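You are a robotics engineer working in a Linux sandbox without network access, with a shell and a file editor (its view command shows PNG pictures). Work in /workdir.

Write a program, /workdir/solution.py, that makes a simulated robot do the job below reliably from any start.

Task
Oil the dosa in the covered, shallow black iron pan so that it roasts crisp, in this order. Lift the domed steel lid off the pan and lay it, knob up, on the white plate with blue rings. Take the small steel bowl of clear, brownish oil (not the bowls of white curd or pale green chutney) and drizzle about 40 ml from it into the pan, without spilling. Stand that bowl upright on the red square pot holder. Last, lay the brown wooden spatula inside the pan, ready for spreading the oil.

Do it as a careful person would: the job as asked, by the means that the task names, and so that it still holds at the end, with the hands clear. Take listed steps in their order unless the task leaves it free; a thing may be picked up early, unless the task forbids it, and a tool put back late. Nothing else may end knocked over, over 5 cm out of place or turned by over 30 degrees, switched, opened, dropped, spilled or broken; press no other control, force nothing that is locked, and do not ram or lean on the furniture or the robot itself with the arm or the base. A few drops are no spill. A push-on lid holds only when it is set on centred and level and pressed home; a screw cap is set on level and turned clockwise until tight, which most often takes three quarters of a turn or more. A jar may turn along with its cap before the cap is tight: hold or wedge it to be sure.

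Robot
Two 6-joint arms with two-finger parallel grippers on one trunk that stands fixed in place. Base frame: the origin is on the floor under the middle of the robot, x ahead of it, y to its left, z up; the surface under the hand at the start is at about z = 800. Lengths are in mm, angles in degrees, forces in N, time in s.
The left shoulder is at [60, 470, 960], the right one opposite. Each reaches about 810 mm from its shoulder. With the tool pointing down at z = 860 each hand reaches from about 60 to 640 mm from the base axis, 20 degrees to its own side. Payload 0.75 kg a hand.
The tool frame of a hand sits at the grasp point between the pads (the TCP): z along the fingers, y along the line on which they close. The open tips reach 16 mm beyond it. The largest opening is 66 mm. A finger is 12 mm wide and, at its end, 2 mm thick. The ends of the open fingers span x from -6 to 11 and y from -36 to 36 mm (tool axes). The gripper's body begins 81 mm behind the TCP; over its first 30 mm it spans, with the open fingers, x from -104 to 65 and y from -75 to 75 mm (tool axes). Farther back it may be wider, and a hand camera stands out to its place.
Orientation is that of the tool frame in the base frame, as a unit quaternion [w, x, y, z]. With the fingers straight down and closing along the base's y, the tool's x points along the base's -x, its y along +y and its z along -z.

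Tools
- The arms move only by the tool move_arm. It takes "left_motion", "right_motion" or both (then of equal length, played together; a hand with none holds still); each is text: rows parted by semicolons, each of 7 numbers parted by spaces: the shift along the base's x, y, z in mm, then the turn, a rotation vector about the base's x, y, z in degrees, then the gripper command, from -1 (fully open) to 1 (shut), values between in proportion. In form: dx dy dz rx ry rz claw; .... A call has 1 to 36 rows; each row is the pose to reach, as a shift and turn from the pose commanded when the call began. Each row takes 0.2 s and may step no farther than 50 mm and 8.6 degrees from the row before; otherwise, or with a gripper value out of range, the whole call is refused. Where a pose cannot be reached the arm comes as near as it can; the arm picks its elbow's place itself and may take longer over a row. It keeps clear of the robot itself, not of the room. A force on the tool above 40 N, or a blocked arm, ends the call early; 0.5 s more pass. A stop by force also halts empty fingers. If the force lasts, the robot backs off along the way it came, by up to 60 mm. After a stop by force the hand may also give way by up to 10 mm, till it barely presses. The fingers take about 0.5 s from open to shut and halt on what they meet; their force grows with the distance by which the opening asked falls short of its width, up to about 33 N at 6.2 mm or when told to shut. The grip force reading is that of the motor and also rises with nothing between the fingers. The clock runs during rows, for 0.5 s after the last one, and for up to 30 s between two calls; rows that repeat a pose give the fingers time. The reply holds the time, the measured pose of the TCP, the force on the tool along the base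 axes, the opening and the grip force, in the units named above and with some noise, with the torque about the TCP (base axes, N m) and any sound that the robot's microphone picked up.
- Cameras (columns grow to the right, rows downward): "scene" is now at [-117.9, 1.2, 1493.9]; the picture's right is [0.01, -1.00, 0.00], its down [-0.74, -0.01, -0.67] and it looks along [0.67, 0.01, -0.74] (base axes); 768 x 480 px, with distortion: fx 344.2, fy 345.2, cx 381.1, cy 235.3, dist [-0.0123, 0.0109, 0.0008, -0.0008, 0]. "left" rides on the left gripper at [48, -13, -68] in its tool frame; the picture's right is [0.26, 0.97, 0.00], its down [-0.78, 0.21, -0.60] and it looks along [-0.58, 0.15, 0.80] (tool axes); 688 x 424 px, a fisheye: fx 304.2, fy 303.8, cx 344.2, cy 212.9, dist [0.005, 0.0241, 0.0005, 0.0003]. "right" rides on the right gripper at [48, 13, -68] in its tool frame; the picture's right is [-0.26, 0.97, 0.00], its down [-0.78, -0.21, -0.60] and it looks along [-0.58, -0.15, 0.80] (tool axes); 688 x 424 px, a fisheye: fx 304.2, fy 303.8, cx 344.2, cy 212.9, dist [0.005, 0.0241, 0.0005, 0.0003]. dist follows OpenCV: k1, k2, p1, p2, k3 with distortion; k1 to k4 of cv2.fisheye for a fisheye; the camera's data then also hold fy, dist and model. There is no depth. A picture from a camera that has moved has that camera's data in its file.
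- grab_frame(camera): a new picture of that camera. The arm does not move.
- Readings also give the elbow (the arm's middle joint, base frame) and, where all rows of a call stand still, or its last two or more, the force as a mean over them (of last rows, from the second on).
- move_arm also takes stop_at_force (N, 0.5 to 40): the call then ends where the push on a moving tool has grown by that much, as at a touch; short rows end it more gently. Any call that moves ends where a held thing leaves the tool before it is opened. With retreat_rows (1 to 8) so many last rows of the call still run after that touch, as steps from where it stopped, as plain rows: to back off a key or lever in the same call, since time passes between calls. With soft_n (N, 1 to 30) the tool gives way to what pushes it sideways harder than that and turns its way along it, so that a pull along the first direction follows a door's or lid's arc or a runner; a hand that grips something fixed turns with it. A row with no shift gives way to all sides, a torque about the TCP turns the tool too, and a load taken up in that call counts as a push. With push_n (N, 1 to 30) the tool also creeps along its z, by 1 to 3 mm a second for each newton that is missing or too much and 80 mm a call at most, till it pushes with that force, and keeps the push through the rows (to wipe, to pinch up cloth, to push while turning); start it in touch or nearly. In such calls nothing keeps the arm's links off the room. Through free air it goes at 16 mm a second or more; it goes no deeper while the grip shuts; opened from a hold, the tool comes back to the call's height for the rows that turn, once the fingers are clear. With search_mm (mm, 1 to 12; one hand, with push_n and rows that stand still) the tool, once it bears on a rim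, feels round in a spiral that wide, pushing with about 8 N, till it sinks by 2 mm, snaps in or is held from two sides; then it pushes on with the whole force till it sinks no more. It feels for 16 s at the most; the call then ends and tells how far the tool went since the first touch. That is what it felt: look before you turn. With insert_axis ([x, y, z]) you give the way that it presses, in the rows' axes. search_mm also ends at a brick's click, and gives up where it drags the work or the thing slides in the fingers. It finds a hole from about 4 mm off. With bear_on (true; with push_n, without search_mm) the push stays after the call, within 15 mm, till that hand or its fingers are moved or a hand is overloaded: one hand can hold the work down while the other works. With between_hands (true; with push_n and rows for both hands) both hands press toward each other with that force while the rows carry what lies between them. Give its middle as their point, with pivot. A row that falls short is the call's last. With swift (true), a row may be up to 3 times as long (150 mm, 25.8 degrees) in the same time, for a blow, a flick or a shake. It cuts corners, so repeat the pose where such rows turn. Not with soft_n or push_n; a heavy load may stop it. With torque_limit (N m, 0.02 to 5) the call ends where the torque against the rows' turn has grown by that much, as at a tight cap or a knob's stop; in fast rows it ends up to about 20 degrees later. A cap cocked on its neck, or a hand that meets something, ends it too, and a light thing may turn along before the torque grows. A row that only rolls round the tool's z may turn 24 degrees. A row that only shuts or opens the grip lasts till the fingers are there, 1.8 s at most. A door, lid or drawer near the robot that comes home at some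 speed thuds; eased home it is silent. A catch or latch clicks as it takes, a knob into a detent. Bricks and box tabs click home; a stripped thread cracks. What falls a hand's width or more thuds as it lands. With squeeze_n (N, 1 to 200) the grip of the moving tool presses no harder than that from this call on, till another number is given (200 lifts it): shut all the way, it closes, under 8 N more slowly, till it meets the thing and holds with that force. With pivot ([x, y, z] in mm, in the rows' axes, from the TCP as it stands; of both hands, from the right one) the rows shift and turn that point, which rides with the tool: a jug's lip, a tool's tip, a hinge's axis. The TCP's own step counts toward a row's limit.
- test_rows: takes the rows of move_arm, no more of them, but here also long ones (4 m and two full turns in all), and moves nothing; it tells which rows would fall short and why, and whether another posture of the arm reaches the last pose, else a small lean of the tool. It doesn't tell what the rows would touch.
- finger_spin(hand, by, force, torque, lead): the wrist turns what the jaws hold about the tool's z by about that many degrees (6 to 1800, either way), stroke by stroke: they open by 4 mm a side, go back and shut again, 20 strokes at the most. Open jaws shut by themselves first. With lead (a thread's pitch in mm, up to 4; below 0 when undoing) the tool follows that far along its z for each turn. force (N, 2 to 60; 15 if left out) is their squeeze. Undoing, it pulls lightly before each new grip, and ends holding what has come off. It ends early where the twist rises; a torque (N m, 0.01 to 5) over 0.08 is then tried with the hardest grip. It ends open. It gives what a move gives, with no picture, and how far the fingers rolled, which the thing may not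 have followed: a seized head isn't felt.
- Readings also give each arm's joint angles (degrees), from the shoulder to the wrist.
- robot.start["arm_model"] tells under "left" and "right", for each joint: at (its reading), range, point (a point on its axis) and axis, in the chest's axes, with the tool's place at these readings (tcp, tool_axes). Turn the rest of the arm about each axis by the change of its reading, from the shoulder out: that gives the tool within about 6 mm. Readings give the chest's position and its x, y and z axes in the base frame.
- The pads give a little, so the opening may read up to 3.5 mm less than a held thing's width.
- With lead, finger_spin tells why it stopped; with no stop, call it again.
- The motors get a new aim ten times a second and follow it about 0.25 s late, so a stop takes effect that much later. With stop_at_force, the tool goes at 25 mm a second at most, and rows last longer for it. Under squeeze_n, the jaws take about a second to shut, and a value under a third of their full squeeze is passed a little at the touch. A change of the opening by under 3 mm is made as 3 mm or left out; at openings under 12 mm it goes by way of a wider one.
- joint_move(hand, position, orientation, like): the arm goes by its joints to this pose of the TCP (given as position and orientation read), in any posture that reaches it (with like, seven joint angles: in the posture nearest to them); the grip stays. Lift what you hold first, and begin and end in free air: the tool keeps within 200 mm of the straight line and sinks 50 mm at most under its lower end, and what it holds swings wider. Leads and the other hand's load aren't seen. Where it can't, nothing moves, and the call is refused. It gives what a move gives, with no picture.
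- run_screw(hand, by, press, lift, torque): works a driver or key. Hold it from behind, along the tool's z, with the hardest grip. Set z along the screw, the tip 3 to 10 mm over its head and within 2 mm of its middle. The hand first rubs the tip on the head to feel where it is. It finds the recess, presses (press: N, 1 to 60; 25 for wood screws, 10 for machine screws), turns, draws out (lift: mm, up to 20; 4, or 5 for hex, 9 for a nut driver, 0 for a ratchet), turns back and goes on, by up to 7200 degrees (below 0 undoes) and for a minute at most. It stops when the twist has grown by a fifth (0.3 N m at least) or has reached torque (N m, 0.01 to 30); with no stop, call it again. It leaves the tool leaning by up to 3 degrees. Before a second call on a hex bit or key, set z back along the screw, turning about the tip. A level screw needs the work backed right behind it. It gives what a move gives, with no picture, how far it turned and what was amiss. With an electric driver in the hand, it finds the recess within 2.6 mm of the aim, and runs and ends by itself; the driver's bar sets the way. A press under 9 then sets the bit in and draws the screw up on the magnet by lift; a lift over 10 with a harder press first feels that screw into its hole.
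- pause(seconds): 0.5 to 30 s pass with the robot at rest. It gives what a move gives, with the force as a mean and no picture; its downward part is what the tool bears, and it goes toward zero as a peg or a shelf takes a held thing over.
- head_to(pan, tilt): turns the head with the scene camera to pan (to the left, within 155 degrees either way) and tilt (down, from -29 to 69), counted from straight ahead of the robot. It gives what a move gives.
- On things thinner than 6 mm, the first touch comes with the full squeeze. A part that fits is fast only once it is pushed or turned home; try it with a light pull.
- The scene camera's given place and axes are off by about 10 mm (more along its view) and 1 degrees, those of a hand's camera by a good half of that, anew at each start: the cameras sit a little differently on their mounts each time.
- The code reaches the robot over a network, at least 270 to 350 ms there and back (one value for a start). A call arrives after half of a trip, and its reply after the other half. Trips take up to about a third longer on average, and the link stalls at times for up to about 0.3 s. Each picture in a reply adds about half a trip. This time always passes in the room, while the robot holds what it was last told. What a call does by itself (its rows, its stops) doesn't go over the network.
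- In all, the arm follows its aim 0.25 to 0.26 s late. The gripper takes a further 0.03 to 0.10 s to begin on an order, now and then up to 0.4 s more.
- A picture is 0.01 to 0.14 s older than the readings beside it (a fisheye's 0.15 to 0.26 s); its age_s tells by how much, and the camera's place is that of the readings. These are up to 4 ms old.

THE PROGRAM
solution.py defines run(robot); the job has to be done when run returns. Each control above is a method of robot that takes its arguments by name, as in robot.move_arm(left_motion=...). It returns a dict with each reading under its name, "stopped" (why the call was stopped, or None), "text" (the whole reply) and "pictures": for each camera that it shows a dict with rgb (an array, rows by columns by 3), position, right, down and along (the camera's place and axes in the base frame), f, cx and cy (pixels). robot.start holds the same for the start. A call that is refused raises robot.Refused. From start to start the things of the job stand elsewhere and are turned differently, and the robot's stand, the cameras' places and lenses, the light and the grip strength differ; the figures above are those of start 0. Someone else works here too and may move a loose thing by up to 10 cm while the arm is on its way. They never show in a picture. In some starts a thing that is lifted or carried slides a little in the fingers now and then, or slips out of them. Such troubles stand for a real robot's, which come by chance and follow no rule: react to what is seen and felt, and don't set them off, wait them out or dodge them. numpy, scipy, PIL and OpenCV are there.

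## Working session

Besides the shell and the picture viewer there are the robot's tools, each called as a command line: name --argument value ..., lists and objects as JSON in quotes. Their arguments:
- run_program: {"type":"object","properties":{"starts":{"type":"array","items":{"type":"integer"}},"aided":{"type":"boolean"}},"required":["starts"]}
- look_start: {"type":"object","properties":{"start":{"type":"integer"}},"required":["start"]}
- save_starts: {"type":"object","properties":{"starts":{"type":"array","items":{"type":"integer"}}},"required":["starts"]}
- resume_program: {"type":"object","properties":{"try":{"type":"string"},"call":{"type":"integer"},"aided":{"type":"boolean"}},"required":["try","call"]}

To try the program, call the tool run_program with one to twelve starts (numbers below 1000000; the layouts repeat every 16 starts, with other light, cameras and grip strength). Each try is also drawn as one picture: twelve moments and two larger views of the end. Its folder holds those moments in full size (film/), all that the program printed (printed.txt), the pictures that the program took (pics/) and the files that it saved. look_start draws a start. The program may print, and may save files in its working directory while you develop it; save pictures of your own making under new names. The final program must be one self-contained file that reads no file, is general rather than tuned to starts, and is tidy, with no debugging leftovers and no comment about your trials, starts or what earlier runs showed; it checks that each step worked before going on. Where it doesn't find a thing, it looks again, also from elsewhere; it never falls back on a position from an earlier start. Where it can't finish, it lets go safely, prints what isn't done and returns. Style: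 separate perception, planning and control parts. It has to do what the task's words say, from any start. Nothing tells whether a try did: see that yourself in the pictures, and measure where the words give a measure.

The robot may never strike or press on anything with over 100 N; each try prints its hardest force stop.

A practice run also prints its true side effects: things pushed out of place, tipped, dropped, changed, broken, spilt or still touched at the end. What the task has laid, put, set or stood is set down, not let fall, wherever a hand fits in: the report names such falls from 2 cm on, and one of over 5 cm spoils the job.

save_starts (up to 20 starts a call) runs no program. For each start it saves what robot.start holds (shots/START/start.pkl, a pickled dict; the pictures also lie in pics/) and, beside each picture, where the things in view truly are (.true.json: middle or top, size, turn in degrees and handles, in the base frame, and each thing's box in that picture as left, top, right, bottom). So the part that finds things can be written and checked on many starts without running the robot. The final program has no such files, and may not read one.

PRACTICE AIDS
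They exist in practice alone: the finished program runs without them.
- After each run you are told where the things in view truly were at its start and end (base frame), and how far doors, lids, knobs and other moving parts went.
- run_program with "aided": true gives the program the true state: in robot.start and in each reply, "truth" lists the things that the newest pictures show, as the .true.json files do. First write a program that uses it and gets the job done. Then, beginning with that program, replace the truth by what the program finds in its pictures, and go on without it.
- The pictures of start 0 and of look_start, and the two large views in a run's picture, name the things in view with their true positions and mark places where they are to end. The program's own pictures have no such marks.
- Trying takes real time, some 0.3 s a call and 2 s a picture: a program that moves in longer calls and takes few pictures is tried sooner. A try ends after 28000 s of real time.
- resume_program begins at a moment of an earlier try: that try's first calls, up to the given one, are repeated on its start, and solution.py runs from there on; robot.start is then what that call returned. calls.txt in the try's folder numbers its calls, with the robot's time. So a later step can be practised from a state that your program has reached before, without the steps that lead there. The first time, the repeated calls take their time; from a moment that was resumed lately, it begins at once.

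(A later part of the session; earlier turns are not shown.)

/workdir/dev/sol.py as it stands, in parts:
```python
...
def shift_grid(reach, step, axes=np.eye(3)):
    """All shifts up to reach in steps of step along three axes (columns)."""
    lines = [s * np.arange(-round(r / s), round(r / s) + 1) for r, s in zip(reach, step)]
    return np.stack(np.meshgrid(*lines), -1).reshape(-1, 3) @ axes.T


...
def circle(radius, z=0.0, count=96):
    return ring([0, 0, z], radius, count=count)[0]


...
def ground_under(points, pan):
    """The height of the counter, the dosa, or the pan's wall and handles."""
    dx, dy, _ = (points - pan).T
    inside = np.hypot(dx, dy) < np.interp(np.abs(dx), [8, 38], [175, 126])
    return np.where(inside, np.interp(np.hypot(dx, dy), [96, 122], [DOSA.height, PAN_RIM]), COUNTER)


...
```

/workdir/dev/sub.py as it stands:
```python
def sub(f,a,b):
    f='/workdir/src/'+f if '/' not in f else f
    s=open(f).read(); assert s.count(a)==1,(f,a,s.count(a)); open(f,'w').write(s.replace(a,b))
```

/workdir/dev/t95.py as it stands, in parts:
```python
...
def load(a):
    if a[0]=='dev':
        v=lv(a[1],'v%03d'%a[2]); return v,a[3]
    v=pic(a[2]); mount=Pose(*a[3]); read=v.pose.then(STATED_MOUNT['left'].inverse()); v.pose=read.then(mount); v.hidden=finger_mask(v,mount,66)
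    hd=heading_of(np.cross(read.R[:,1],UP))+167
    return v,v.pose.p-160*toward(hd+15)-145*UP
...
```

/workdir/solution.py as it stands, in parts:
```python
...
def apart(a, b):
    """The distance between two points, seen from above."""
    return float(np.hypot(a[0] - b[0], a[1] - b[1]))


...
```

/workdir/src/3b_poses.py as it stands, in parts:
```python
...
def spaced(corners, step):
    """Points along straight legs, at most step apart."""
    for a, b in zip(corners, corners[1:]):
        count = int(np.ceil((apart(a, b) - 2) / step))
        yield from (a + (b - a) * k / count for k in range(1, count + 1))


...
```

```bash
cd /workdir && cat src/4_control.py && cat src/3b_poses.py
```

```text
# --------------------------------------------------------------------------------------
# Control: hands and head
# --------------------------------------------------------------------------------------
class Trouble(Exception):
    """Something went wrong with a step; it may be worth another try."""


class Hand:
    """One arm with its gripper and camera, steered in closed loop on its readings."""

    def __init__(self, body, name):
        self.body, self.name = body, name
        self.side = 1 if name == "left" else -1
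        self.arm = Arm(body.robot.start, name)
        self.mount = STATED_MOUNT[name]
        self.skew = np.eye(3)  # turns the tool's read axes into its true ones
        self.offset = np.zeros(3)  # from where the head sees a place to where this arm reads it
        self.slack = np.zeros(3)  # where waist, shoulder and elbow stand in their play, -1 to 1
        self.claw = -1.0
        self.load = None  # the thing that the fingers hold
        self.held = None  # its pose in the tool frame
        self.narrowest = 0.0  # the least opening of a firm grip on it
        self.firm = False
        self.parted = {}  # where loads were let go or lost, by their names

    def reading(self, what):
        return self.body.readings[f"{self.name}_{what}"]

    @property
    def pose(self):
        w, x, y, z = self.reading("orientation")
        return Pose(np.array(self.reading("position"), float),
                    self.skew @ Rotation.from_quat([x, y, z, w]).as_matrix())

    @property
    def opening(self):
        return self.reading("grip_width")

    @property
    def load_pose(self):
        return self.pose.then(self.held)

    @property
    def stretched(self):
        return self.arm.spare(self.as_read(self.pose)) < 48

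    def bulk(self):
        """Convex parts that together enclose the arm and its load, where the head sees them."""
        pose, half = self.pose, self.opening / 2
        parts = [np.vstack([box((-4, 12), (-half - 5, half + 5), [18]),
                            box((-37, 25), (-half - 40, half + 40), [-81])]),
                 box((-45, 45), (-75, 75), (-135, -81)), box((-104, 75), (-35, 35), (-135, -60))]
        parts = [pose.out(part) for part in parts]
        joints = [pose.out([0, 0, -135]), pose.out([0, 0, -self.arm.hand]),
                  np.array(self.reading("elbow")), self.arm.shoulder]
        girth = box(*[(-26, 26)] * 3)
        parts += [np.vstack([a + girth, b + girth]) for a, b in zip(joints, joints[1:])]
        parts += [self.load_pose.out(self.load.bulk)] if self.load else []
        return [part - self.offset for part in parts]

    def as_read(self, pose):
        return Pose(pose.p, self.skew.T @ pose.R)

    def leaning(self, point, heading, least, spare=20.0):
        """The pose at a point with the smallest lean that leaves the arm some stretch to spare."""
        for lean in np.arange(least, 66.0):
            pose = Pose(np.asarray(point, float), tool_axes(heading, lean))
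            if self.arm.spare(self.as_read(pose)) >= spare:
                break
        return pose

    def picture(self):
        return View(self.body.robot.grab_frame(camera=self.name)["pictures"][self.name])

    def look(self):
        view = self.picture()
        read = view.pose.then(STATED_MOUNT[self.name].inverse())
        view.pose = Pose(read.p, self.skew @ read.R).then(self.mount)
        view.hidden = finger_mask(view, self.mount, self.opening)
        return view

    def level_by(self, found):
        """Learns the hand's true tilt from a level thing that it has just seen; returns its place.
        A thing that seems to lean more than a hand can be off does lean."""
        if angle_between(found.axis, UP) > 7.5:
            return found
        correction, tcp = swing(found.axis, UP), self.pose.p
        self.skew = correction @ self.skew
        return found._replace(centre=tcp + correction @ (found.centre - tcp), axis=UP)

    def match(self, seen, read, within=np.inf):
        """Learns the offset from one place as the head sees it and as this arm reads it. A change
        that is not within bounds is put down to a thing that was moved in between."""
        if apart(seen + self.offset, read) < within:
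            self.offset[:2] = (read - seen)[:2]

    def level(self, point, z):
        """The point at a true height, as this arm reads it."""
        return at_height(point, z + self.offset[2])

    def _rows(self, path):
        """Rows for a path, led by the play of every joint that changes its direction."""
        start = self.as_read(self.pose)
        angles, slack = self.arm.angles(start), self.slack
        lead = self.arm.lead(start, slack)
        rows, last = [], np.zeros(6)
        for pose in map(self.as_read, path):
            ahead = self.arm.angles(pose)
            slack = np.clip(slack + (ahead - angles) / 0.1, -1, 1)
            angles = ahead
            led = self.arm.nudged(pose, self.arm.lead(pose, slack) - lead)
            row = np.r_[led.p - start.p, turn_vector(led.R @ start.R.T)]
            parts = int(max(np.linalg.norm(row[:3] - last[:3]) / 48,
                            np.linalg.norm(row[3:] - last[3:]) / 8.3)) + 1
            rows += [last + (row - last) * k / parts for k in range(1, parts + 1)]
            last = row
        return rows, slack

    def _play(self, rows):
        """Runs rows in as many calls as they need; tells why they were stopped, if they were."""
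        done, stopped = np.zeros(6), None
        for first in range(0, len(rows), MAX_ROWS):
            chunk = rows[first:first + MAX_ROWS]
            text = ";".join(" ".join(f"{v:.2f}" for v in (
                *(row[:3] - done[:3]), *turn_vector(turn(row[3:]) @ turn(done[3:]).T), self.claw))
                for row in chunk)
            stopped = self.body.call("move_arm", **{f"{self.name}_motion": text}).get("stopped")
            if stopped:
                self.slack = np.array([0.0, 0.64, 0.0])  # the aim is now where the arm stands
            self._feel_grip()
            if stopped:
                break
            done = chunk[-1]
        return stopped

    def _part(self):
        load, self.load = self.load, None
        self.parted[load.name] = self.load_pose
        return load

    def _feel_grip(self):
        if self.load and self.opening < EMPTY_OPENING:
            raise Trouble(f"the {self._part().name} slipped out of the fingers")
        if self.load and self.firm and self.opening < self.narrowest:
            self.firm = False
            raise Trouble(f"the {self.load.name} is slipping")

    def follow(self, path):
        rows, self.slack = self._rows(path)
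        return self._play(rows + rows[-1:])

    def move(self, goal, pace=BRISK, pivot=(0, 0, 0)):
        """A stretched arm is now and then stopped by its own friction. It then starts anew, as
        long as it gains ground."""
        for spent in range(8):
            start = self.pose
            if not self.follow(straight_path(start, goal, pace, pivot)):
                return
            stuck = spent > 1 and np.linalg.norm(self.pose.p - start.p) < 3
            if stuck or self.arm.spare(self.as_read(start)) > 65:
                break
        raise Trouble(f"the {self.name} arm was stopped on its way")

    def reach(self, goal, pace=BRISK, pivot=(0, 0, 0), within=2.5, tries=4, above=np.inf):
        """Moves to a pose and corrects till the readings agree with it. A hand that is held up so
        far above it has landed on something, and is not pressed on."""
        for _ in range(tries):
            self.move(goal, pace, pivot)
            if self.pose.p[2] > goal.p[2] + above and self.reading("ft_force")[2] > 10:
                raise Trouble(f"the {self.name} hand has landed on something")
            if (np.linalg.norm(self.pose.p - goal.p) < within and
                    np.linalg.norm(turn_vector(self.pose.R @ goal.R.T)) < 0.5 * within):
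                break

    def draw_in(self):
        """Near full stretch, the joints' friction reads as an overload when shoulder and elbow
        fold together. So they take turns: the shoulder lifts, the elbow lowers and draws in."""
        base = self.pose
        for _ in range(8):
            if not self.stretched:
                break
            for joint, height, ahead in ((SHOULDER, 20, 1.5), (ELBOW, 0, 0)):
                x, _, z = self.arm.stroke(self.as_read(self.pose), joint,
                                          base.p[2] + height - self.pose.p[2]).p
                self.move(Pose(np.array([x + ahead, base.p[1], z]), base.R), GENTLE)

    def carry(self, goal, pace, within=4.0, tries=2):
        """Takes the load to a pose."""
        self.reach(goal.then(self.held.inverse()), pace, self.held.p, within, tries)

    def convey(self, route, pace):
        """Carries in short moves, so that the load keeps its height and a failing grip is felt."""
        for pose in route:
            self.carry(pose, pace, tries=1)

    def lower(self, gap, beyond):
        """Goes down in small steps till the load or the fingers rest on what lies about gap below:
        the hand then stays behind its aim, and the force grows beyond the joints' friction.
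        Tells whether that happened before it had gone so far beyond."""
        floor, step = self.pose.p[2] - gap - beyond, self.arm.give(self.pose)
        self.move(self.pose.shifted(min(5 - gap, -step) * UP), GENTLE)
        friction, lags = self.reading("ft_force")[2], []
        while True:
            aim = self.pose.shifted(-step * UP)
            self.move(aim, CREEP)
            lags.append(self.pose.p[2] - aim.p[2])
            push = self.reading("ft_force")[2] - friction
            if push > 7 or (push > 4 and lags[-1] > 0.5 * step) or sum(lags[-3:]) > 2.15 * step:
                break
            if self.pose.p[2] < floor:
                return False
        self._play([np.r_[0, 0, max(0.8 * sum(lags[-3:]), step), 0, 0, 0]] * 2)
        return True

    def rise(self, by):
        """Lifts the hand just off what it touches."""
        height = self.pose.p[2] + by
        for _ in range(5):
            if self.pose.p[2] < height - 0.7:
                self.move(Pose(at_height(self.pose.p, height), self.pose.R), CREEP)

    def set_opening(self, width):
        self.claw = float(np.clip(1 - 2 * width / FULL_OPENING, -1, 1))
        self._play([np.zeros(6)] * 3)

    def grasp(self, thing, pose, narrowest, widest):
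        """Shuts the fingers on a thing that stands at a pose."""
        before = self.opening
        self.set_opening(0)
        if not narrowest <= self.opening <= widest:
            self.set_opening(before)
            raise Trouble(f"the fingers missed the {thing.name}")
        self.load, self.held = thing, self.pose.inverse().then(pose)
        self.narrowest, self.firm = narrowest, True

    def release(self):
        self._part()
        self.set_opening(self.opening + 34)


class Body:
    """The robot: two hands, the head's camera and the newest readings."""

    def __init__(self, robot):
        self.robot = robot
        self.readings = dict(robot.start)
        self.left, self.right = Hand(self, "left"), Hand(self, "right")
        self.head_pan = None
        self.head_ahead = 0.0  # how far its camera sits ahead of its stated place
        self.eye = None  # where that camera was at the last look

    def call(self, tool, **arguments):
        reply = getattr(self.robot, tool)(**arguments)
        self.readings.update(reply)
        return reply

    def look(self, pan=0):
        if pan != self.head_pan:
            self.call("head_to", pan=pan, tilt=HEAD_TILT)
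            self.head_pan = pan
        view = View(self.robot.grab_frame(camera="scene")["pictures"]["scene"])
        view.pose = view.pose.shifted(self.head_ahead * view.pose.R[:, 2])
        self.eye = view.pose.p
        return view


# --------------------------------------------------------------------------------------
# Planning: where the hands go
# --------------------------------------------------------------------------------------
HEAD_TILT = 47.0
LID_LIFT = 28.0
BOWL_OPENING = SPATULA_OPENING = 40.0
BOWL_SAG = 7.0  # how far the bowl rolls in the fingers as they take its weight
BOWL_LEAN = 45.0
SPATULA_BALANCE = 8.0  # from its middle toward the blade


def upright(centre, heading):
    return Pose(np.asarray(centre, float), turn([0, 0, heading]))


def lean_of(pose):
    return angle_between(pose.R[:, 2], -UP)


def heading_of_tool(pose):
    return heading_of(np.cross(pose.R[:, 1], UP))


def spaced(corners, step):
    """Points along straight legs, at most step apart."""
    for a, b in zip(corners, corners[1:]):
        count = int(np.ceil((apart(a, b) - 2) / step))
        yield from (a + (b - a) * k / count for k in range(1, count + 1))


def rest_pose(hand):
    return Pose(np.array([300.0, 460.0 * hand.side, 1120.0]), tool_axes(0, 20))


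def wall_poses(hand):
    """Poses in which the fingers stand out against the bare wall."""
    y, headings = (400.0, (-12, -28)) if hand.side > 0 else (-310.0, (30, 46))
    return [Pose(np.array([395.0, y, 1220.0]), tool_axes(heading, 72)) for heading in headings]


def search_poses(hand):
    """Poses from which a hand's camera sees its half of the counter."""
    return [Pose(np.array([x, y * hand.side, 1080.0]), tool_axes(-heading * hand.side, 12))
            for x, y, heading in ((260, 400, 0), (300, 140, 30), (480, 220, 25))]


def standing_off(pose, back, up):
    """A pose drawn back, against the way the fingers lean, and up."""
    return pose.shifted(up * UP - back * toward(heading_of_tool(pose)))


def knob_grip(hand, knob):
    pose = hand.leaning(knob + [0, 0, 25], hand.arm.bearing(knob), 15)
    return Pose(knob - [0, 0, 1], pose.R)


def out_from_under(lid, plate):
    """The shift that frees a lid which has slid under the plate's rim."""
    away = unit((lid.centre - plate) * [1, 1, 0])
    overlap = LID_RADIUS + PLATE_RADIUS + 12 - apart(lid.centre - KNOB_RISE * lid.axis, plate)
    return overlap * away + 6 * UP if overlap > 0 and lid.axis @ away < -0.05 else np.zeros(3)


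def bowl_heading(hand, point):
    """The right hand comes at the bowl from the right: far out so that it passes between stove
    and jar, nearer in so that its wrist stays bent, as far as the arm's length allows."""
    bend = np.interp(apart(point, hand.arm.shoulder), [575, 650], [33, 5])
    return float(np.interp(point[0], [520, 640], [hand.arm.bearing(point) + bend, 45]))


def bowl_overlook(rim):
    return Pose(np.minimum(rim + [-130, -60, 165], [570, 0, 1100]), tool_axes(35, 25))


def bowl_grip(hand, bowl):
    """One finger inside and one outside the wall on the bowl's left. The more the fingers have
    to lean, the less deep they can go before the inner one meets the rim behind it."""
    heading = bowl_heading(hand, bowl.centre)
    wall = bowl.centre + 45 * toward(heading + 90) - 3 * toward(heading)
    pose = hand.leaning(wall, heading, BOWL_LEAN, 23)
    pose = pose.shifted((0.6 * (lean_of(pose) - BOWL_LEAN) - 8.5) * UP)
    return pose.turned(turn_vector(swing(UP, bowl.axis)), bowl.centre)


def bowl_route(hand, start, goal, pan, lift):
    """Straight out from between stove and jar, then to the goal, by a lift above the counter and
    no higher over the pan than need be."""
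    corner = np.r_[np.clip(540, start[0] - 120, start[0]), start[1:]]
    for point in spaced([start, corner, goal], 25):
        rise = np.interp(apart(point, pan), [20, 45, 215, 260], [32, 37, 37, lift])
        yield upright(hand.level(point, BOWL.height + rise), bowl_heading(hand, point))


def level_spot(point, pan, holder):
    """The nearest place at which the bowl stands on neither the pan's wall or handles nor the
    pot holder's edge."""
    spots, foot = point + shift_grid([150, 150, 0], [5, 5, 1]), circle(50)
    return next(spot for spot in sorted(spots, key=partial(apart, point))
                if np.ptp(ground_under(spot + foot, pan)) < 1 and not 25 < apart(spot, holder) < 135)


def pouring_place(hand, dosa):
    """The oil runs down the outer wall, so the lip stands beyond the dosa's middle. The dosa is
    the bowl's background for the left camera."""
    heading = bowl_heading(hand, dosa)
    centre = dosa + 15 * toward(heading + 90) + 24 * toward(heading)
    return upright(hand.level(centre, BOWL.height + 31), heading)


def tipped(bowl, angle):
    """A bowl tipped about its lip, which lies opposite the fingers, and lowered so that its heel
    is close above the dosa."""
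    bowl = bowl.turned(angle * bowl.R[:, 0], bowl.out([0, -BOWL_RADIUS, 0]))
    return bowl.shifted(-np.interp(angle, [0, 22, 36], [0, 17, 26]) * UP)


def watch_pose(hand, bowl):
    """The left camera looks into the held bowl from the side, clear of the other hand."""
    heading = heading_of(bowl.R[:, 0])
    axes = tool_axes(heading - 167, 27)
    return Pose(bowl.p + 160 * toward(heading + 15) + 145 * UP - axes @ hand.mount.p, axes)


def either_way(heading, wanted):
    """A heading or its opposite, whichever is nearer to a wanted one."""
    return wanted + wrap(2 * (heading - wanted)) / 2


def ground_under(points, pan):
    """The height of the counter, the dosa, or the pan's wall and handles."""
    dx, dy, _ = (points - pan).T
    inside = np.hypot(dx, dy) < np.interp(np.abs(dx), [8, 38], [175, 126])
    return np.where(inside, np.interp(np.hypot(dx, dy), [96, 122], [DOSA.height, PAN_RIM]), COUNTER)


def at_rest(spatula, pan, eye):
    """How a spatula that an eye sees near the pan must lie: with its balance point lowest."""
    along, slopes = np.arange(-113.0, 114, 2), np.arange(-0.3, 0.3, 0.005)
    ends = spatula.centre + np.outer(along[[0, -1]], toward(spatula.yaw))
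    for _ in range(3):
        ground = ground_under(np.linspace(*ends, len(along)), pan)
        heights = np.max(ground + 7 - np.outer(slopes, along - SPATULA_BALANCE), 1)
        slope = slopes[np.argmin(heights)]
        drops = heights.min() + slope * (along[[0, -1]] - SPATULA_BALANCE) - eye[2]
        ends = eye + (ends - eye) * (drops / (ends - eye)[:, 2])[:, None]
    yaw = heading_of(ends[1] - ends[0])
    return spatula._replace(centre=ends.mean(0), axis=unit(UP - slope * toward(yaw)), yaw=yaw)


def spatula_grip(hand, spatula, pan):
    """Across the handle where it balances, finger ends on the counter, leaning along it as much
    as the arm needs to reach the pan."""
    lean = lean_of(hand.leaning(at_height(pan, 860), hand.arm.bearing(pan), 18, 40))
    axes = swing(UP, spatula.axis) @ tool_axes(either_way(spatula.yaw, 60), lean)
    ends = spatula.pose.out([SPATULA_BALANCE, 0, -6])
    return Pose(ends - axes @ [3.0, 0.0, 16.0] + 5 * np.sin(np.radians(lean)) * UP, axes)


def spatula_route(hand, pan, bowl):
    """Low over the counter and the pan's rim, but over the bowl if that is in the way."""
    start, first = hand.load_pose.p, heading_of(hand.load_pose.R[:, 0])
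    spin = wrap(hand.arm.bearing(pan) - heading_of_tool(hand.pose))
    for point in spaced([start, pan], 45):
        pose = upright(point, first + spin * apart(point, start) / apart(pan, start))
        room = min(apart(bowl, pose.out([along, 0, 0])) for along in range(-160, 161, 10))
        rise = np.interp(room, [75, 100], [95, 42])
        yield pose._replace(p=hand.level(point, SPATULA.height + rise))


# --------------------------------------------------------------------------------------
# Planning: how far to tip the bowl
# --------------------------------------------------------------------------------------
class Dose:
    """Keeps count of the oil poured, by the fall of its level in the upright bowl.

    Tipped by an angle, the bowl keeps the oil that lies under a level plane through its lip."""
    WANTED = 40.0
    ML_PER_MM = 5.75
    LIP = 41.6  # the fall of that plane on the bowl's axis, for a slope of one

    def __init__(self):
        self.first = self.depth = None
        self.bias = 0.0  # by how much the bowl acts as if it were tipped farther
        self.trust = 0.4  # the share of what is missing that the next pour may aim at

    @property
    def poured(self):
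        return 0.0 if self.first is None else (self.depth - self.first) * self.ML_PER_MM

    @property
    def complete(self):
        return self.poured >= self.WANTED - 3

    def angle_for(self, depth):
        return float(np.degrees(np.arctan2(depth, self.LIP)))

    def begin(self, depth):
        """Takes in the level in a bowl that has yet to show how it pours."""
        self.first = depth if self.first is None else self.first
        self.depth, self.bias, self.trust = depth, 0.0, 0.4

    def note(self, depth, angle, rolled):
        """Takes in the level after a pour, in which the bowl rolled in the fingers by so much."""
        ran, self.depth = depth - self.depth > 0.4, depth
        self.bias = self.angle_for(depth) - angle - (0.0 if ran else 1.0 if self.poured > 25 else 2.0)
        self.trust = 0.7 if rolled > 1.5 or self.WANTED - self.poured > 30 else 1.0

    def next_angle(self):
        fall = self.trust * (self.WANTED - self.poured) / self.ML_PER_MM
        return self.angle_for(self.depth + fall) - self.bias
```

```bash
cd /workdir && cat dev/e27.py && python3 - <<'EOF'
import sys
sys.path.insert(0,'dev')
from sub import sub
sub('3b_poses.py', '''    for point in spaced([start, corner, goal], 25):
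        rise''', '''    for point in (start, *spaced([start, corner, goal], 25)):
        rise''')
sub('3b_poses.py', '''not 25 < apart(spot, holder) < 135)''', '''not 25 < apart(spot, holder) < 165)''')
sub('3b_poses.py', '''    """Straight out from between stove and jar, then to the goal, by a lift above the counter and
    no higher over the pan than need be."""''', '''    """Up, straight out from between stove and jar, then to the goal, by a lift above the counter
    and no higher over the pan than need be."""''')
EOF
dev/build.sh dev/e27.py; md5sum solution.py; cat dev/build.sh
```

```text
# practice experiment: the bowl is treated as slipping at several places
WATCH = ['steel oil bowl']
_feel, _job, _stage = Hand._feel_grip, [], [0]
def _feel_grip(self):
    _feel(self)
    job = _job[0]
    if self.load is not BOWL or not self.firm: return
    p = self.load_pose.p - self.offset; d = apart(p, job.pan.centre); h = apart(p, job.holder.centre); done = job.dose.complete
    when = [not done and d < 100, done and d > 45, done and 135 < d, done and h < 100 and d > 215, False][_stage[0]]
    if when and p[2] > 880:
        _stage[0] += 1; self.firm = False
        raise Trouble(f"forced slip {_stage[0]} at {d:.0f} from the pan, {h:.0f} from the holder")
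Hand._feel_grip = _feel_grip
def run(robot):
    job = Job(robot); _job.append(job); job.wake()
    print(job.attempt(job.lay_lid, job.lid_is_laid), job.attempt(job.pour_oil, job.oil_is_poured), round(job.dose.poured), job.attempt(job.stand_bowl, job.bowl_stands, 8))
64a605a2846892fc4b8bc80b35b47c9c  solution.py
#!/bin/bash
# build.sh final | dev | <experiment file>
cd /workdir
case $1 in
 final) cat src/[1-5]*.py | grep -v '#DEV$' > solution.py;;
 dev) cat src/[1-5]*.py dev/devlog.py > solution.py;;
 *) cat src/[1-5]*.py $1 dev/devlog.py > solution.py;;
esac
cat src/[1-5]*.py | grep -v '#DEV$' > dev/sol.py
python3 -m py_compile solution.py dev/sol.py
```

```bash
cd /workdir && ls shots/0 shots/0/pics | head -20 && python3 - <<'EOF'
import json,glob
f=glob.glob('/workdir/shots/0/pics/*scene*.true.json')[0]
d=json.load(open(f))
print(type(d))
for t in (d if isinstance(d,list) else d.get('things',d)):
    print(str(t)[:220])
EOF
```

```text
shots/0:
pics
start.pkl

shots/0/pics:
000_left.json
000_left.png
000_left.true.json
000_right.json
000_right.png
000_right.true.json
000_scene.json
000_scene.png
000_scene.true.json
<class 'dict'>
{'name': 'steel pan lid', 'centre': [450.0, 50.0, 852.0], 'size': [232.0, 232.0, 64.0], 'yaw': -90.0, 'tilt': 0, 'foot_top_z': [820.0, 884.0], 'box': [320, 213, 411, 284]}
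{'name': 'dinner plate', 'centre': [430.0, 370.0, 812.0], 'size': [260.0, 260.0, 24.0], 'yaw': -90.0, 'tilt': 0, 'foot_top_z': [800.0, 824.0], 'box': [184, 212, 291, 294]}
{'name': 'steel oil bowl', 'centre': [738.0, -116.0, 831.0], 'size': [96.0, 94.0, 62.0], 'yaw': -90.0, 'tilt': 0, 'foot_top_z': [800.0, 862.0], 'box': [410, 155, 442, 182]}
{'name': 'iron dosa pan', 'centre': [450.0, 50.0, 813.0], 'size': [351.0, 251.0, 26.0], 'yaw': -90.0, 'tilt': 0, 'foot_top_z': [800.0, 826.0], 'box': [297, 211, 436, 287]}
{'name': 'pot holder', 'centre': [478.0, -285.0, 806.0], 'size': [142.0, 161.0, 12.0], 'yaw': 89.0, 'tilt': 0, 'foot_top_z': [800.0, 812.0], 'box': [464, 219, 526, 269]}
{'name': 'wooden spatula', 'centre': [303.0, -297.0, 807.0], 'size': [227.0, 39.0, 15.0], 'yaw': -121.0, 'tilt': 0, 'foot_top_z': [800.0, 815.0], 'box': [468, 277, 568, 332]}
{'name': 'oil spoon', 'centre': [615.0, -150.0, 807.0], 'size': [140.0, 29.0, 14.0], 'yaw': 82.0, 'tilt': 0, 'foot_top_z': [800.0, 814.0], 'handles': [[612.0, -169.0, 807.0]], 'box': [415, 200, 463, 211]}
{'name': 'right burner knob', 'centre': [638.0, 76.0, 881.0], 'handles': [[626.0, 76.0, 886.0]], 'moves': 'turns', 'axis': [-0.91, 0.0, 0.42], 'pivot': [649.0, 76.0, 876.0], 'now': 0.0, 'shut_open': [0.0, 170.0], 'box': 
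```

```bash
cd /workdir && cat > dev/t118.py <<'EOF'
import json,glob,numpy as np
import sol
from sol import *
def gap(spot,t):
    c=np.array(t['centre'][:2]); s=np.array(t['size'][:2])/2; a=np.radians(t['yaw'])
    d=spot[:2]-c; l=np.array([d@[np.cos(a),np.sin(a)], d@[-np.sin(a),np.cos(a)]])
    return np.linalg.norm(np.maximum(np.abs(l)-s,0))-48
for s in range(16):
    d=json.load(open(f'/workdir/shots/{s}/pics/000_scene.true.json'))
    T={t['name']:t for t in d['things']} if 'things' in d else None
    pan=np.array(T['iron dosa pan']['centre']); h=np.array(T['pot holder']['centre']); b=np.array(T['steel oil bowl']['centre'])
    out=[]
    for ring in (135,165):
        worst=(999,'');far=0
        for a,c in ((pan,h),):
          for k in np.linspace(0,1,25):
            p=a+(c-a)*k
            spots, foot = p + shift_grid([150, 150, 0], [5, 5, 1]), circle(50)
            spot=next(spot for spot in sorted(spots, key=partial(apart, p)) if np.ptp(ground_under(spot + foot, pan)) < 1 and not 25 < apart(spot, h) < ring)
            far=max(far,apart(spot,p))
            for n,t in T.items():
                if n in('iron dosa pan','steel oil bowl','steel pan lid','dosa') or 'size' not in t: continue
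                if n=='pot holder' and apart(spot,h)<30: continue
                g=gap(spot,t)
                if g<worst[0]: worst=(round(g),n)
        out.append((worst,round(far)))
    print(s,pan[:2],h[:2],round(apart(pan,h)),T['pot holder']['yaw'],out)
EOF
PYTHONPATH=dev:$PYTHONPATH OMP_NUM_THREADS=1 python3 dev/t118.py
```

```text
0 [450.  50.] [ 478. -285.] 336 89.0 [((14, 'pot holder'), 74), ((32, 'oil spoon'), 75)]
1 [400. -50.] [ 411. -423.] 373 -96.0 [((11, 'pot holder'), 80), ((37, 'oil spoon'), 80)]
2 [450.   0.] [ 471. -303.] 304 54.0 [((12, 'pot holder'), 74), ((14, 'oil spoon'), 87)]
3 [400.   0.] [ 429. -301.] 302 -88.0 [((7, 'pot holder'), 72), ((9, 'oil spoon'), 89)]
4 [400.   0.] [ 423. -318.] 319 -139.0 [((-5, 'pot holder'), 75), ((24, 'pot holder'), 82)]
5 [400.   0.] [ 419. -305.] 306 54.0 [((11, 'pot holder'), 74), ((16, 'oil spoon'), 87)]
6 [400.   0.] [ 439. -277.] 280 -87.0 [((2, 'pot holder'), 79), ((13, 'pot holder'), 100)]
7 [400.   0.] [ 449. -381.] 384 6.0 [((7, 'pot holder'), 68), ((35, 'oil spoon'), 70)]
8 [400.   0.] [ 444. -374.] 377 85.0 [((12, 'pot holder'), 69), ((33, 'oil spoon'), 70)]
9 [400.   0.] [ 413. -335.] 335 -101.0 [((17, 'pot holder'), 78), ((32, 'oil spoon'), 78)]
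10 [400.   0.] [ 402. -418.] 418 -157.0 [((-2, 'pot holder'), 75), ((25, 'pot holder'), 75)]
11 [400.  50.] [ 417. -275.] 325 -117.0 [((14, 'pot holder'), 75), ((31, 'oil spoon'), 78)]
12 [400.   0.] [ 440. -300.] 303 -90.0 [((14, 'pot holder'), 70), ((3, 'oil spoon'), 89)]
13 [400.  50.] [ 419. -252.] 303 -150.0 [((-13, 'pot holder'), 75), ((14, 'oil spoon'), 87)]
14 [400. -50.] [ 437. -429.] 381 163.0 [((-2, 'pot holder'), 72), ((31, 'pot holder'), 72)]
15 [400.  50.] [ 392. -246.] 296 156.0 [((-13, 'pot holder'), 80), ((18, 'pot holder'), 91)]
```

```bash
cd /workdir && sed -i 's/not 25 < apart(spot, holder) < 165/not 25 < apart(spot, holder) < 160/' src/3b_poses.py && sed -i 's/in (135,165)/in (160,)/' dev/t118.py && PYTHONPATH=dev:$PYTHONPATH OMP_NUM_THREADS=1 python3 dev/t118.py | awk '{print $1, $(NF-3), $(NF-2), $(NF-1), $NF}' | tr '\n' ';' && dev/build.sh dev/e27.py
```

```text
0 [((32, 'oil spoon'), 75)];1 [((37, 'oil spoon'), 80)];2 [((19, 'oil spoon'), 83)];3 [((14, 'oil spoon'), 83)];4 [((19, 'pot holder'), 78)];5 [((7, 'wooden spatula'), 82)];6 [((10, 'pot holder'), 96)];7 [((31, 'pot holder'), 68)];8 [((33, 'oil spoon'), 70)];9 [((32, 'oil spoon'), 78)];10 [((21, 'pot holder'), 75)];11 [((34, 'oil spoon'), 75)];12 [((9, 'oil spoon'), 85)];13 [((12, 'pot holder'), 83)];14 [((23, 'pot holder'), 72)];15 [((10, 'pot holder'), 87)];
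```

run_program --starts '[2001,2018]' --aided true

```text
start 2001: the program ran to its end; ended at 660 s after 323 calls; force stops 0; side effects: none; picture: runs/040_start2001/film.png
truly, at the start (base frame, mm): steel pan lid middle [400.0, -50.0, 852.0], turned -90.0 degrees; dinner plate middle [380.0, 270.0, 812.0], turned -90.0 degrees; steel oil bowl middle [688.0, -216.0, 831.0], turned -90.0 degrees; iron dosa pan middle [400.0, -50.0, 813.0], turned -90.0 degrees; pot holder middle [411.0, -423.0, 806.0], turned -96.0 degrees; wooden spatula middle [234.0, -386.0, 807.0], turned 90.0 degrees; oil spoon middle [565.0, -250.0, 807.0], turned 82.0 degrees; lid middle [722.0, -313.0, 940.0], turned -72.0 degrees; right burner knob middle [588.0, -24.0, 881.0], turned to 0.0 degrees (shut 0.0, open 170.0); oil jar middle [722.0, -313.0, 874.0], turned -72.0 degrees; black pepper jar middle [780.0, -445.0, 1045.0], turned 180.0 degrees; lid middle [765.0, -445.0, 957.0], turned 180.0 degrees; middle burner knob middle [588.0, 207.0, 881.0], turned to 0.0 degrees (shut 0.0, open 170.0); turmeric jar middle [765.0, -445.0, 923.0], turned 180.0 degrees; spice rack middle [778.0, -443.0, 951.0], turned -90.0 degrees; lid middle [786.0, -362.0, 913.0], turned -90.0 degrees
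truly, at the end (base frame, mm): steel pan lid middle [385.0, 270.0, 851.0], turned -92.0 degrees; dinner plate middle [381.0, 271.0, 812.0], turned -91.0 degrees; steel oil bowl middle [406.0, -423.0, 841.0], turned -133.0 degrees; iron dosa pan middle [400.0, -50.0, 813.0], turned -90.0 degrees; pot holder middle [412.0, -422.0, 806.0], turned -96.0 degrees; wooden spatula middle [234.0, -386.0, 807.0], turned 90.0 degrees; iron turner middle [260.0, 441.0, 804.0], turned -90.0 degrees; left burner knob middle [588.0, 433.0, 881.0], turned to 0.0 degrees (shut 0.0, open 170.0); lid middle [690.0, -445.0, 1079.0], turned 180.0 degrees; paprika jar middle [690.0, -445.0, 1045.0], turned 180.0 degrees; lid middle [685.0, -445.0, 957.0], turned 180.0 degrees; cinnamon jar middle [685.0, -445.0, 923.0], turned 180.0 degrees; dish cloth middle [303.0, -753.0, 801.0], its own corners [[224.0, -668.0, 801.0], [219.0, -827.0, 801.0], [378.0, -834.0, 801.0], [383.0, -675.0, 801.0]], 100% lying open
truly, parts that move: right burner knob turns from 0 (shut) to 170 (open) degrees: 0 at the start, 0 to 0 on the way, 0 at the end; middle burner knob turns from 0 (shut) to 170 (open) degrees: 0 at the start, 0 to 0 on the way, 0 at the end; left burner knob turns from 0 (shut) to 170 (open) degrees: 0 at the start, 0 to 0 on the way, 0 at the end; top right drawers drawer slides from 0 (shut) to 475 (open) mm: 0 at the start, 0 to 0 on the way, 0 at the end
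Trouble: forced slip 1 at 98 from the pan, 319 from the holder.
Trouble: forced slip 2 at 52 from the pan, 324 from the holder.
Trouble: forced slip 3 at 138 from the pan, 237 from the holder.
Trouble: forced slip 4 at 281 from the pan, 99 from the holder.
True True 44 True

start 2018: the program ran to its end; ended at 654 s after 314 calls; force stops 2, the hardest at 40 N; side effects: none; picture: runs/040_start2018/film.png
truly, at the start (base frame, mm): steel pan lid middle [450.0, 0.0, 852.0], turned -90.0 degrees; dinner plate middle [495.0, 400.0, 812.0], turned -93.0 degrees; steel oil bowl middle [738.0, -166.0, 831.0], turned -90.0 degrees; iron dosa pan middle [450.0, 0.0, 813.0], turned -90.0 degrees; pot holder middle [471.0, -303.0, 806.0], turned 54.0 degrees; wooden spatula middle [298.0, -419.0, 807.0], turned -72.0 degrees; oil spoon middle [615.0, -200.0, 807.0], turned 82.0 degrees; lid middle [771.0, -263.0, 940.0], turned -72.0 degrees; oil jar middle [771.0, -263.0, 874.0], turned -72.0 degrees; right burner knob middle [638.0, 25.0, 881.0], turned to 0.0 degrees (shut 0.0, open 170.0); black pepper jar middle [830.0, -395.0, 1045.0], turned 180.0 degrees; turmeric jar middle [815.0, -395.0, 923.0], turned 180.0 degrees; spice rack middle [828.0, -393.0, 951.0], turned -90.0 degrees; lid middle [836.0, -313.0, 913.0], turned -90.0 degrees; salt jar middle [836.0, -313.0, 860.0], turned -90.0 degrees
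truly, at the end (base frame, mm): steel pan lid middle [490.0, 403.0, 851.0], turned -92.0 degrees; dinner plate middle [496.0, 401.0, 812.0], turned -93.0 degrees; steel oil bowl middle [485.0, -309.0, 841.0], turned -106.0 degrees; iron dosa pan middle [450.0, 0.0, 813.0], turned -90.0 degrees; pot holder middle [474.0, -301.0, 806.0], turned 55.0 degrees; wooden spatula middle [298.0, -419.0, 807.0], turned -72.0 degrees; iron turner middle [310.0, 491.0, 804.0], turned -90.0 degrees; dish cloth middle [353.0, -703.0, 801.0], its own corners [[274.0, -618.0, 801.0], [269.0, -777.0, 801.0], [428.0, -785.0, 801.0], [433.0, -625.0, 801.0]], 100% lying open; left burner knob middle [638.0, 483.0, 881.0], turned to 0.0 degrees (shut 0.0, open 170.0); lid middle [740.0, -395.0, 1079.0], turned 180.0 degrees; paprika jar middle [740.0, -395.0, 1045.0], turned 180.0 degrees
truly, parts that move: right burner knob turns from 0 (shut) to 170 (open) degrees: 0 at the start, 0 to 0 on the way, 0 at the end; left burner knob turns from 0 (shut) to 170 (open) degrees: 0 at the start, 0 to 0 on the way, 0 at the end; middle burner knob turns from 0 (shut) to 170 (open) degrees: 0 at the start, 0 to 0 on the way, 0 at the end; left pot cupboard door turns from 0 (shut) to 108 (open) degrees: 0 at the start, 0 to 0 on the way, 0 at the end
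Trouble: forced slip 1 at 98 from the pan, 251 from the holder.
Trouble: forced slip 2 at 47 from the pan, 270 from the holder.
Trouble: forced slip 3 at 150 from the pan, 167 from the holder.
Trouble: forced slip 4 at 234 from the pan, 90 from the holder.
True True 40 True
```

```bash
cd /workdir && dev/build.sh final && cp solution.py dev/final_b.py && rm -rf dev/src_final_b && cp -r src dev/src_final_b && md5sum solution.py && wc -l solution.py && awk 'length>105{print FILENAME": "FNR": "length}' solution.py; grep -n -i -E "log\(|DEV|open\(|truth|start [0-9]|trial|earlier run" solution.py; python3 -m pyflakes solution.py 2>/dev/null; python3 - <<'EOF'
import ast,re
src=open('/workdir/solution.py').read()
tree=ast.parse(src)
names=set()
for n in ast.walk(tree):
    if isinstance(n,(ast.FunctionDef,ast.ClassDef)): names.add(n.name)
for n in tree.body:
    if isinstance(n,ast.Assign):
        for t in n.targets:
            for m in ast.walk(t):
                if isinstance(m,ast.Name): names.add(m.id)
    if isinstance(n,(ast.Import,ast.ImportFrom)):
        for a in n.names: names.add(a.asname or a.name)
print([n for n in names if len(re.findall(r'\b'+n+r'\b',src))<2 and not n.startswith('__')])
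EOF
```

```text
521cc3771bb0c5710e9939e28d6b62f0  solution.py
1777 solution.py
175:        return self._kept(("shade", blur), lambda: np.log(self.blurred(blur).mean(-1)))
180:        return self._kept((more, less, blur), lambda: np.log(rgb[..., more] / rgb[..., less]))
507:    return cv2.morphologyEx(np.log(view.blurred(0.6)[..., GREEN]), cv2.MORPH_TOPHAT, np.ones((5, 5)))
512:    slopes = np.gradient(np.log(view.blurred(0.8)), axis=(0, 1))
['WAIST']
```

```bash
cd /workdir && cat src/1_geometry.py src/2a_fit.py | grep -v '#DEV$'
```

```text
"""Oil the dosa: lid onto the plate, 40 ml of oil into the pan, bowl onto the pot holder,
spatula into the pan. Lengths are in mm, angles in degrees, places in the base frame."""
import copy
from functools import partial
from itertools import islice
from typing import Callable, NamedTuple

import cv2
import numpy as np
from scipy.ndimage import map_coordinates
from scipy.optimize import least_squares
from scipy.spatial.transform import Rotation

# --------------------------------------------------------------------------------------
# Geometry
# --------------------------------------------------------------------------------------
UP = np.array([0.0, 0.0, 1.0])
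RED, GREEN, BLUE = range(3)


def unit(v):
    v = np.asarray(v, float)
    return v / (np.linalg.norm(v, axis=-1, keepdims=True) + 1e-12)


def turn(vector):
    """Rotation matrix of a rotation vector in degrees."""
    return Rotation.from_rotvec(np.radians(vector)).as_matrix()


def turn_vector(matrix):
    return np.degrees(Rotation.from_matrix(matrix).as_rotvec())


def angle_between(a, b):
    return float(np.degrees(np.arccos(np.clip(unit(a) @ unit(b), -1, 1))))


def toward(heading):
    """Level unit vector of a heading, counted from the base's x to the left."""
    return np.array([np.cos(np.radians(heading)), np.sin(np.radians(heading)), 0.0])


def arc(first, last, step=4.0):
    """Level unit vectors through a range of headings."""
    return np.array([toward(heading) for heading in np.arange(first, last + 0.1, step)])


def swing(start, end):
    """The smallest rotation that takes one direction to another."""
    return turn(unit(np.cross(start, end)) * angle_between(start, end))


def heading_of(v):
    return float(np.degrees(np.arctan2(v[1], v[0])))


def wrap(angle):
    return (angle + 180) % 360 - 180


def at_height(point, z):
    return np.array([point[0], point[1], z], float)


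def apart(a, b):
    """The distance between two points, seen from above."""
    return float(np.hypot(a[0] - b[0], a[1] - b[1]))


def box(xs, ys, zs):
    return np.array([(x, y, z) for x in xs for y in ys for z in zs], float)


def tool_axes(heading, lean):
    """Fingers leaning from straight down toward a heading, closing along a level line."""
    return turn([0, 0, heading]) @ turn([0, -lean, 0]) @ np.diag([-1.0, 1.0, -1.0])


def ring(centre, radius, axis=UP, count=72):
    """Points of a circle and the outward direction at each."""
    axis = unit(axis)
    a = unit(np.cross([0.0, 1.0, 0.0], axis))
    t = np.linspace(0, 2 * np.pi, count, endpoint=False)[:, None]
    outward = np.cos(t) * a + np.sin(t) * np.cross(axis, a)
    return np.asarray(centre, float) + radius * outward, outward


class Pose(NamedTuple):
    """A frame: its origin and its axes as columns."""
    p: np.ndarray
    R: np.ndarray

    def out(self, local):
        return self.p + np.asarray(local, float) @ self.R.T

    def into(self, point):
        return (np.asarray(point, float) - self.p) @ self.R

    def shifted(self, by):
        return Pose(self.p + np.asarray(by, float), self.R)

    def turned(self, vector, about):
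        R = turn(vector)
        return Pose(about + R @ (self.p - about), R @ self.R)

    def then(self, other):
        return Pose(self.out(other.p), self.R @ other.R)

    def inverse(self):
        return Pose(-self.p @ self.R, self.R.T)


def square_axes(columns):
    u, _, vt = np.linalg.svd(np.array(columns, float).T)
    return u @ vt


class View:
    """A picture with its lens and its camera's pose."""

    def __init__(self, picture):
        self.rgb = np.asarray(picture["rgb"], np.float32)
        self.pose = Pose(np.array(picture["position"], float),
                         square_axes([picture["right"], picture["down"], picture["along"]]))
        self.focal = np.array([picture["f"], picture.get("fy", picture["f"])])
        self.middle = np.array([picture["cx"], picture["cy"]])
        self.dist = np.r_[np.ravel(picture.get("dist", [])), np.zeros(5)][:5]
        self.fisheye = picture.get("model") == "fisheye"
        self.images = {}
        self.hidden = np.zeros(self.rgb.shape[:2], bool)

    def seen_from(self, pose):
        other = copy.copy(self)
        other.pose = pose
        return other

    def project(self, points):
        x, y, z = np.moveaxis(self.pose.into(points), -1, 0)
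        k = self.dist
        if self.fisheye:
            r = np.hypot(x, y) + 1e-9
            t = np.arctan2(r, z)
            gain = t * np.polyval([k[3], k[2], k[1], k[0], 1], t * t) / r
            u, v = x * gain, y * gain
        else:
            a, b = x / np.maximum(z, 1e-3), y / np.maximum(z, 1e-3)
            r2 = np.minimum(a * a + b * b, 9.0)
            gain = np.polyval([k[4], k[1], k[0], 1], r2)
            u = a * gain + 2 * k[2] * a * b + k[3] * (r2 + 2 * a * a)
            v = b * gain + k[2] * (r2 + 2 * b * b) + 2 * k[3] * a * b
        return np.stack([u, v], -1) * self.focal + self.middle

    def sample(self, image, pixels, order=1):
        return map_coordinates(image, [pixels[..., 1], pixels[..., 0]], order=order,
                               mode="nearest", prefilter=False)

    def shows(self, pixels):
        """Which pixels lie in the picture and are not covered by the hand's own fingers."""
        rows, cols = self.hidden.shape
        u, v = np.round(np.moveaxis(np.clip(pixels, -9, 9999), -1, 0)).astype(int)
        inside = (u >= 2) & (u < cols - 2) & (v >= 2) & (v < rows - 2)
        return inside & ~self.hidden[np.clip(v, 0, rows - 1), np.clip(u, 0, cols - 1)]

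    def _kept(self, key, make):
        if key not in self.images:
            self.images[key] = make()
        return self.images[key]

    def blurred(self, blur):
        return self._kept(blur, lambda: cv2.GaussianBlur(self.rgb, (0, 0), blur) + 12)

    def shade(self, blur=0.8):
        """Logarithmic brightness, so that an edge's strength does not depend on exposure."""
        return self._kept(("shade", blur), lambda: np.log(self.blurred(blur).mean(-1)))

    def tint(self, more, less, blur=0.9):
        """Logarithmic ratio of two colour channels."""
        rgb = self.blurred(blur)
        return self._kept((more, less, blur), lambda: np.log(rgb[..., more] / rgb[..., less]))

    def typical(self, image, points, share=0.5):
        """A quantile of an image over those points that the picture shows."""
        pixels = self.project(points)
        values = self.sample(image, pixels)[self.shows(pixels)]
        return float(np.quantile(values, share)) if values.size else np.nan

    def without(self, *bodies):
        """The same view with the convex hulls of some sets of points hidden."""
        other = copy.copy(self)
        mask = self.hidden.astype(np.uint8)
        for points in bodies:
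            cv2.fillConvexPoly(mask, cv2.convexHull(self.project(points).astype(np.int32)), 1)
        other.hidden = mask > 0
        return other


# --------------------------------------------------------------------------------------
# Perception: fitting outlines to edges
# --------------------------------------------------------------------------------------
def outline_pixels(view, points, tangents, light_side):
    """Pixels of an outline and its unit normals in the picture, pointing to the light side."""
    pixels = view.project(points)
    along = unit(view.project(points + 0.2 * tangents) - pixels)
    normals = np.stack([-along[..., 1], along[..., 0]], -1)
    side = np.sum((view.project(points + 0.2 * light_side) - pixels) * normals, -1)
    return pixels, normals * np.where(side < 0, -1, 1)[..., None]


def nearest_edges(view, image, pixels, normals, reach):
    """The steepest rise of the image within reach along each normal, and its steepness."""
    steps = np.arange(-reach - 1, reach + 1.01, 0.5)
    probes = pixels[:, None] + normals[:, None] * steps[None, :, None]
    profile = view.sample(image, probes)
    slope = (profile[:, 2:] - profile[:, :-2]) * view.shows(probes[:, 1:-1])
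    steps = steps[1:-1]
    best = np.argmax((slope * (1 - 0.4 * (steps / (reach + 1)) ** 2))[:, 1:-1], 1) + 1
    rows = np.arange(len(best))
    before, peak, after = (slope[rows, best + k] for k in (-1, 0, 1))
    fine = np.clip(0.5 * (before - after) / np.minimum(before - 2 * peak + after, -1e-6), -1, 1)
    return pixels + normals * (steps[best] + 0.5 * fine)[:, None], peak


def fit_outline(view, image, model, guess, spread, reaches, contrast=0.04):
    """Fits model(x) -> (points, tangents, light_side) to the edges of an image.

    spread is how far each parameter is expected to lie from zero. Returns the parameters
    and the share of the visible outline that lies on an edge."""
    x = np.array(guess, float)
    support = 0.0
    for reach in reaches:
        pixels, normals = outline_pixels(view, *model(x))
        edges, steepness = nearest_edges(view, image, pixels, normals, reach)
        visible = view.shows(pixels)
        weight = np.clip(steepness / contrast - 0.3, 0, 1) * visible

        def misfit(y):
            return np.sum((view.project(model(y)[0]) - edges) * normals, 1)

        for _ in range(3):
            w = weight / np.sqrt(1 + (misfit(x) / max(0.5, reach / 3)) ** 2)
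            x = least_squares(lambda y: np.r_[w * misfit(y), y / spread], x, method="lm",
                              x_scale=spread, max_nfev=40).x
        support = np.sum(weight * (np.abs(misfit(x)) < 1.2)) / max(visible.sum(), 0.4 * len(edges))
    return x, float(support)


def shift_scores(view, image, outline, shifts, contrast=0.04):
    """For each shift of an outline, how much of it then lies on edges (at most 1)."""
    points, tangents, light_side = outline
    normals = outline_pixels(view, points, tangents, light_side)[1]
    slope_v, slope_u = np.gradient(image)
    scores = []
    for chunk in np.array_split(shifts, 1 + len(shifts) // 4000):
        pixels = view.project(points[None] + chunk[:, None])
        rise = (view.sample(slope_u, pixels, 0) * normals[:, 0]
                + view.sample(slope_v, pixels, 0) * normals[:, 1])
        visible = view.shows(pixels)
        scores.append(np.sum(np.tanh(rise / contrast) * visible, 1)
                      / np.maximum(visible.sum(1), 0.7 * len(points)))
    return np.concatenate(scores)


def peaks(places, scores, count, gap):
    """Indices of the best-scoring places that lie apart from each other."""
    scores, found = np.array(scores, float), []
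    while len(found) < count and np.isfinite(scores).any():
        found.append(int(np.argmax(scores)))
        scores[np.linalg.norm(places - places[found[-1]], axis=1) < gap] = -np.inf
    return found


def shift_grid(reach, step, axes=np.eye(3)):
    """All shifts up to reach in steps of step along three axes (columns)."""
    lines = [s * np.arange(-round(r / s), round(r / s) + 1) for r, s in zip(reach, step)]
    return np.stack(np.meshgrid(*lines), -1).reshape(-1, 3) @ axes.T


class Found(NamedTuple):
    """A thing's place, with the share of its outline that was found in the picture."""
    centre: np.ndarray
    axis: np.ndarray
    support: float
    yaw: float = 0.0
    thing: "Thing" = None
    beyond: float = 0.0  # by how much its size in the picture puts it farther away than guessed

    @property
    def pose(self):
        return Pose(self.centre, swing(UP, self.axis) @ turn([0, 0, self.yaw]))


# --------------------------------------------------------------------------------------
# Perception: where a hand's camera sits, told by the fingers' edges in its picture
# --------------------------------------------------------------------------------------
FULL_OPENING = 66.0
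STATED_MOUNT = {
    hand: Pose(np.array([47.6, 12.65 * s, -68.0]),
               square_axes([[-0.2562 * s, 0.9666, 0.0], [-0.7756, -0.2054 * s, -0.5969],
                            [-0.5769, -0.1533 * s, 0.8023]]))
    for hand, s in (("left", -1), ("right", 1))}
# Straight edges of one finger in tool axes, y counted outward from its gripping face.
FINGER_EDGES = (((8.2, 0, 16), (-1.8, 0, 16), 8),
                ((-1.8, 0, 16), (-23.6, 6.1, -45), 20),
                ((8.2, 1.9, 16), (13.8, 14.15, -12), 16))
FINGER_HULL = ((9, -1, 17), (-3, -1, 17), (9, 3, 17), (-25, 5, -45), (-37, 8, -75), (15, 16, -12),
               (25, 0, -35), (25, 32, -35), (-25, 40, -45), (25, 40, -60), (13, 5, -75))


def on_finger(point, side, opening):
    return np.asarray(point, float) * [1, side, 1] + [0, side * opening / 2, 0]


def finger_outline(opening):
    points, tangents, light_side = [], [], []
    for side in (1, -1):
        for start, end, count in FINGER_EDGES:
            a, b = on_finger(start, side, opening), on_finger(end, side, opening)
            edge = a + np.linspace(0.12, 0.9, count)[:, None] * (b - a)
            points.append(edge)
            tangents.append(np.tile(unit(b - a), (count, 1)))
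            light_side.append(unit(edge - on_finger((3, 4, -10), side, opening)))
    return np.vstack(points), np.vstack(tangents), np.vstack(light_side)


def finger_mask(view, mount, opening):
    """The pixels that a hand's own fingers and the lens's dark corners cover."""
    mask = np.zeros(view.hidden.shape, np.uint8)
    share = np.linspace(0, 1, 8)[:, None, None, None]
    for side in (1, -1):
        corners = on_finger(FINGER_HULL, side, opening)
        points = (corners[None, :, None] * share + corners[None, None] * (1 - share)).reshape(-1, 3)
        pixels = view.seen_from(mount).project(points)
        cv2.fillConvexPoly(mask, cv2.convexHull(pixels.astype(np.int32)), 1)
    v, u = np.indices(mask.shape)
    return (mask > 0) | (np.hypot(u - view.middle[0], v - view.middle[1]) > 335)


def measure_mount(view, hand, opening):
    """The camera's true pose in the tool frame, and how well the fingers' edges fit it."""
    stated = STATED_MOUNT[hand]
    local = view.seen_from(stated)
    points, tangents, light_side = outline = finger_outline(opening)
    shifts = shift_grid([16, 16, 32], [0.8, 0.8, 2.0], stated.R)
    scores = shift_scores(local, view.shade(2.0), outline, shifts, 0.05)

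    def model(x):
        R = turn(x[3:])
        return (points - stated.p + x[:3]) @ R.T + stated.p, tangents @ R.T, light_side @ R.T

    spread = np.array([9, 9, 9, 0.8, 0.8, 0.8])
    x, support = max((fit_outline(local, view.shade(), model, np.r_[shifts[i], 0, 0, 0], spread,
                                  (6, 3, 2, 1.5)) for i in peaks(shifts, scores, 4, 3.0)),
                     key=lambda fit: fit[1])
    return Pose(stated.p - x[:3], turn(x[3:]).T @ stated.R), support
```

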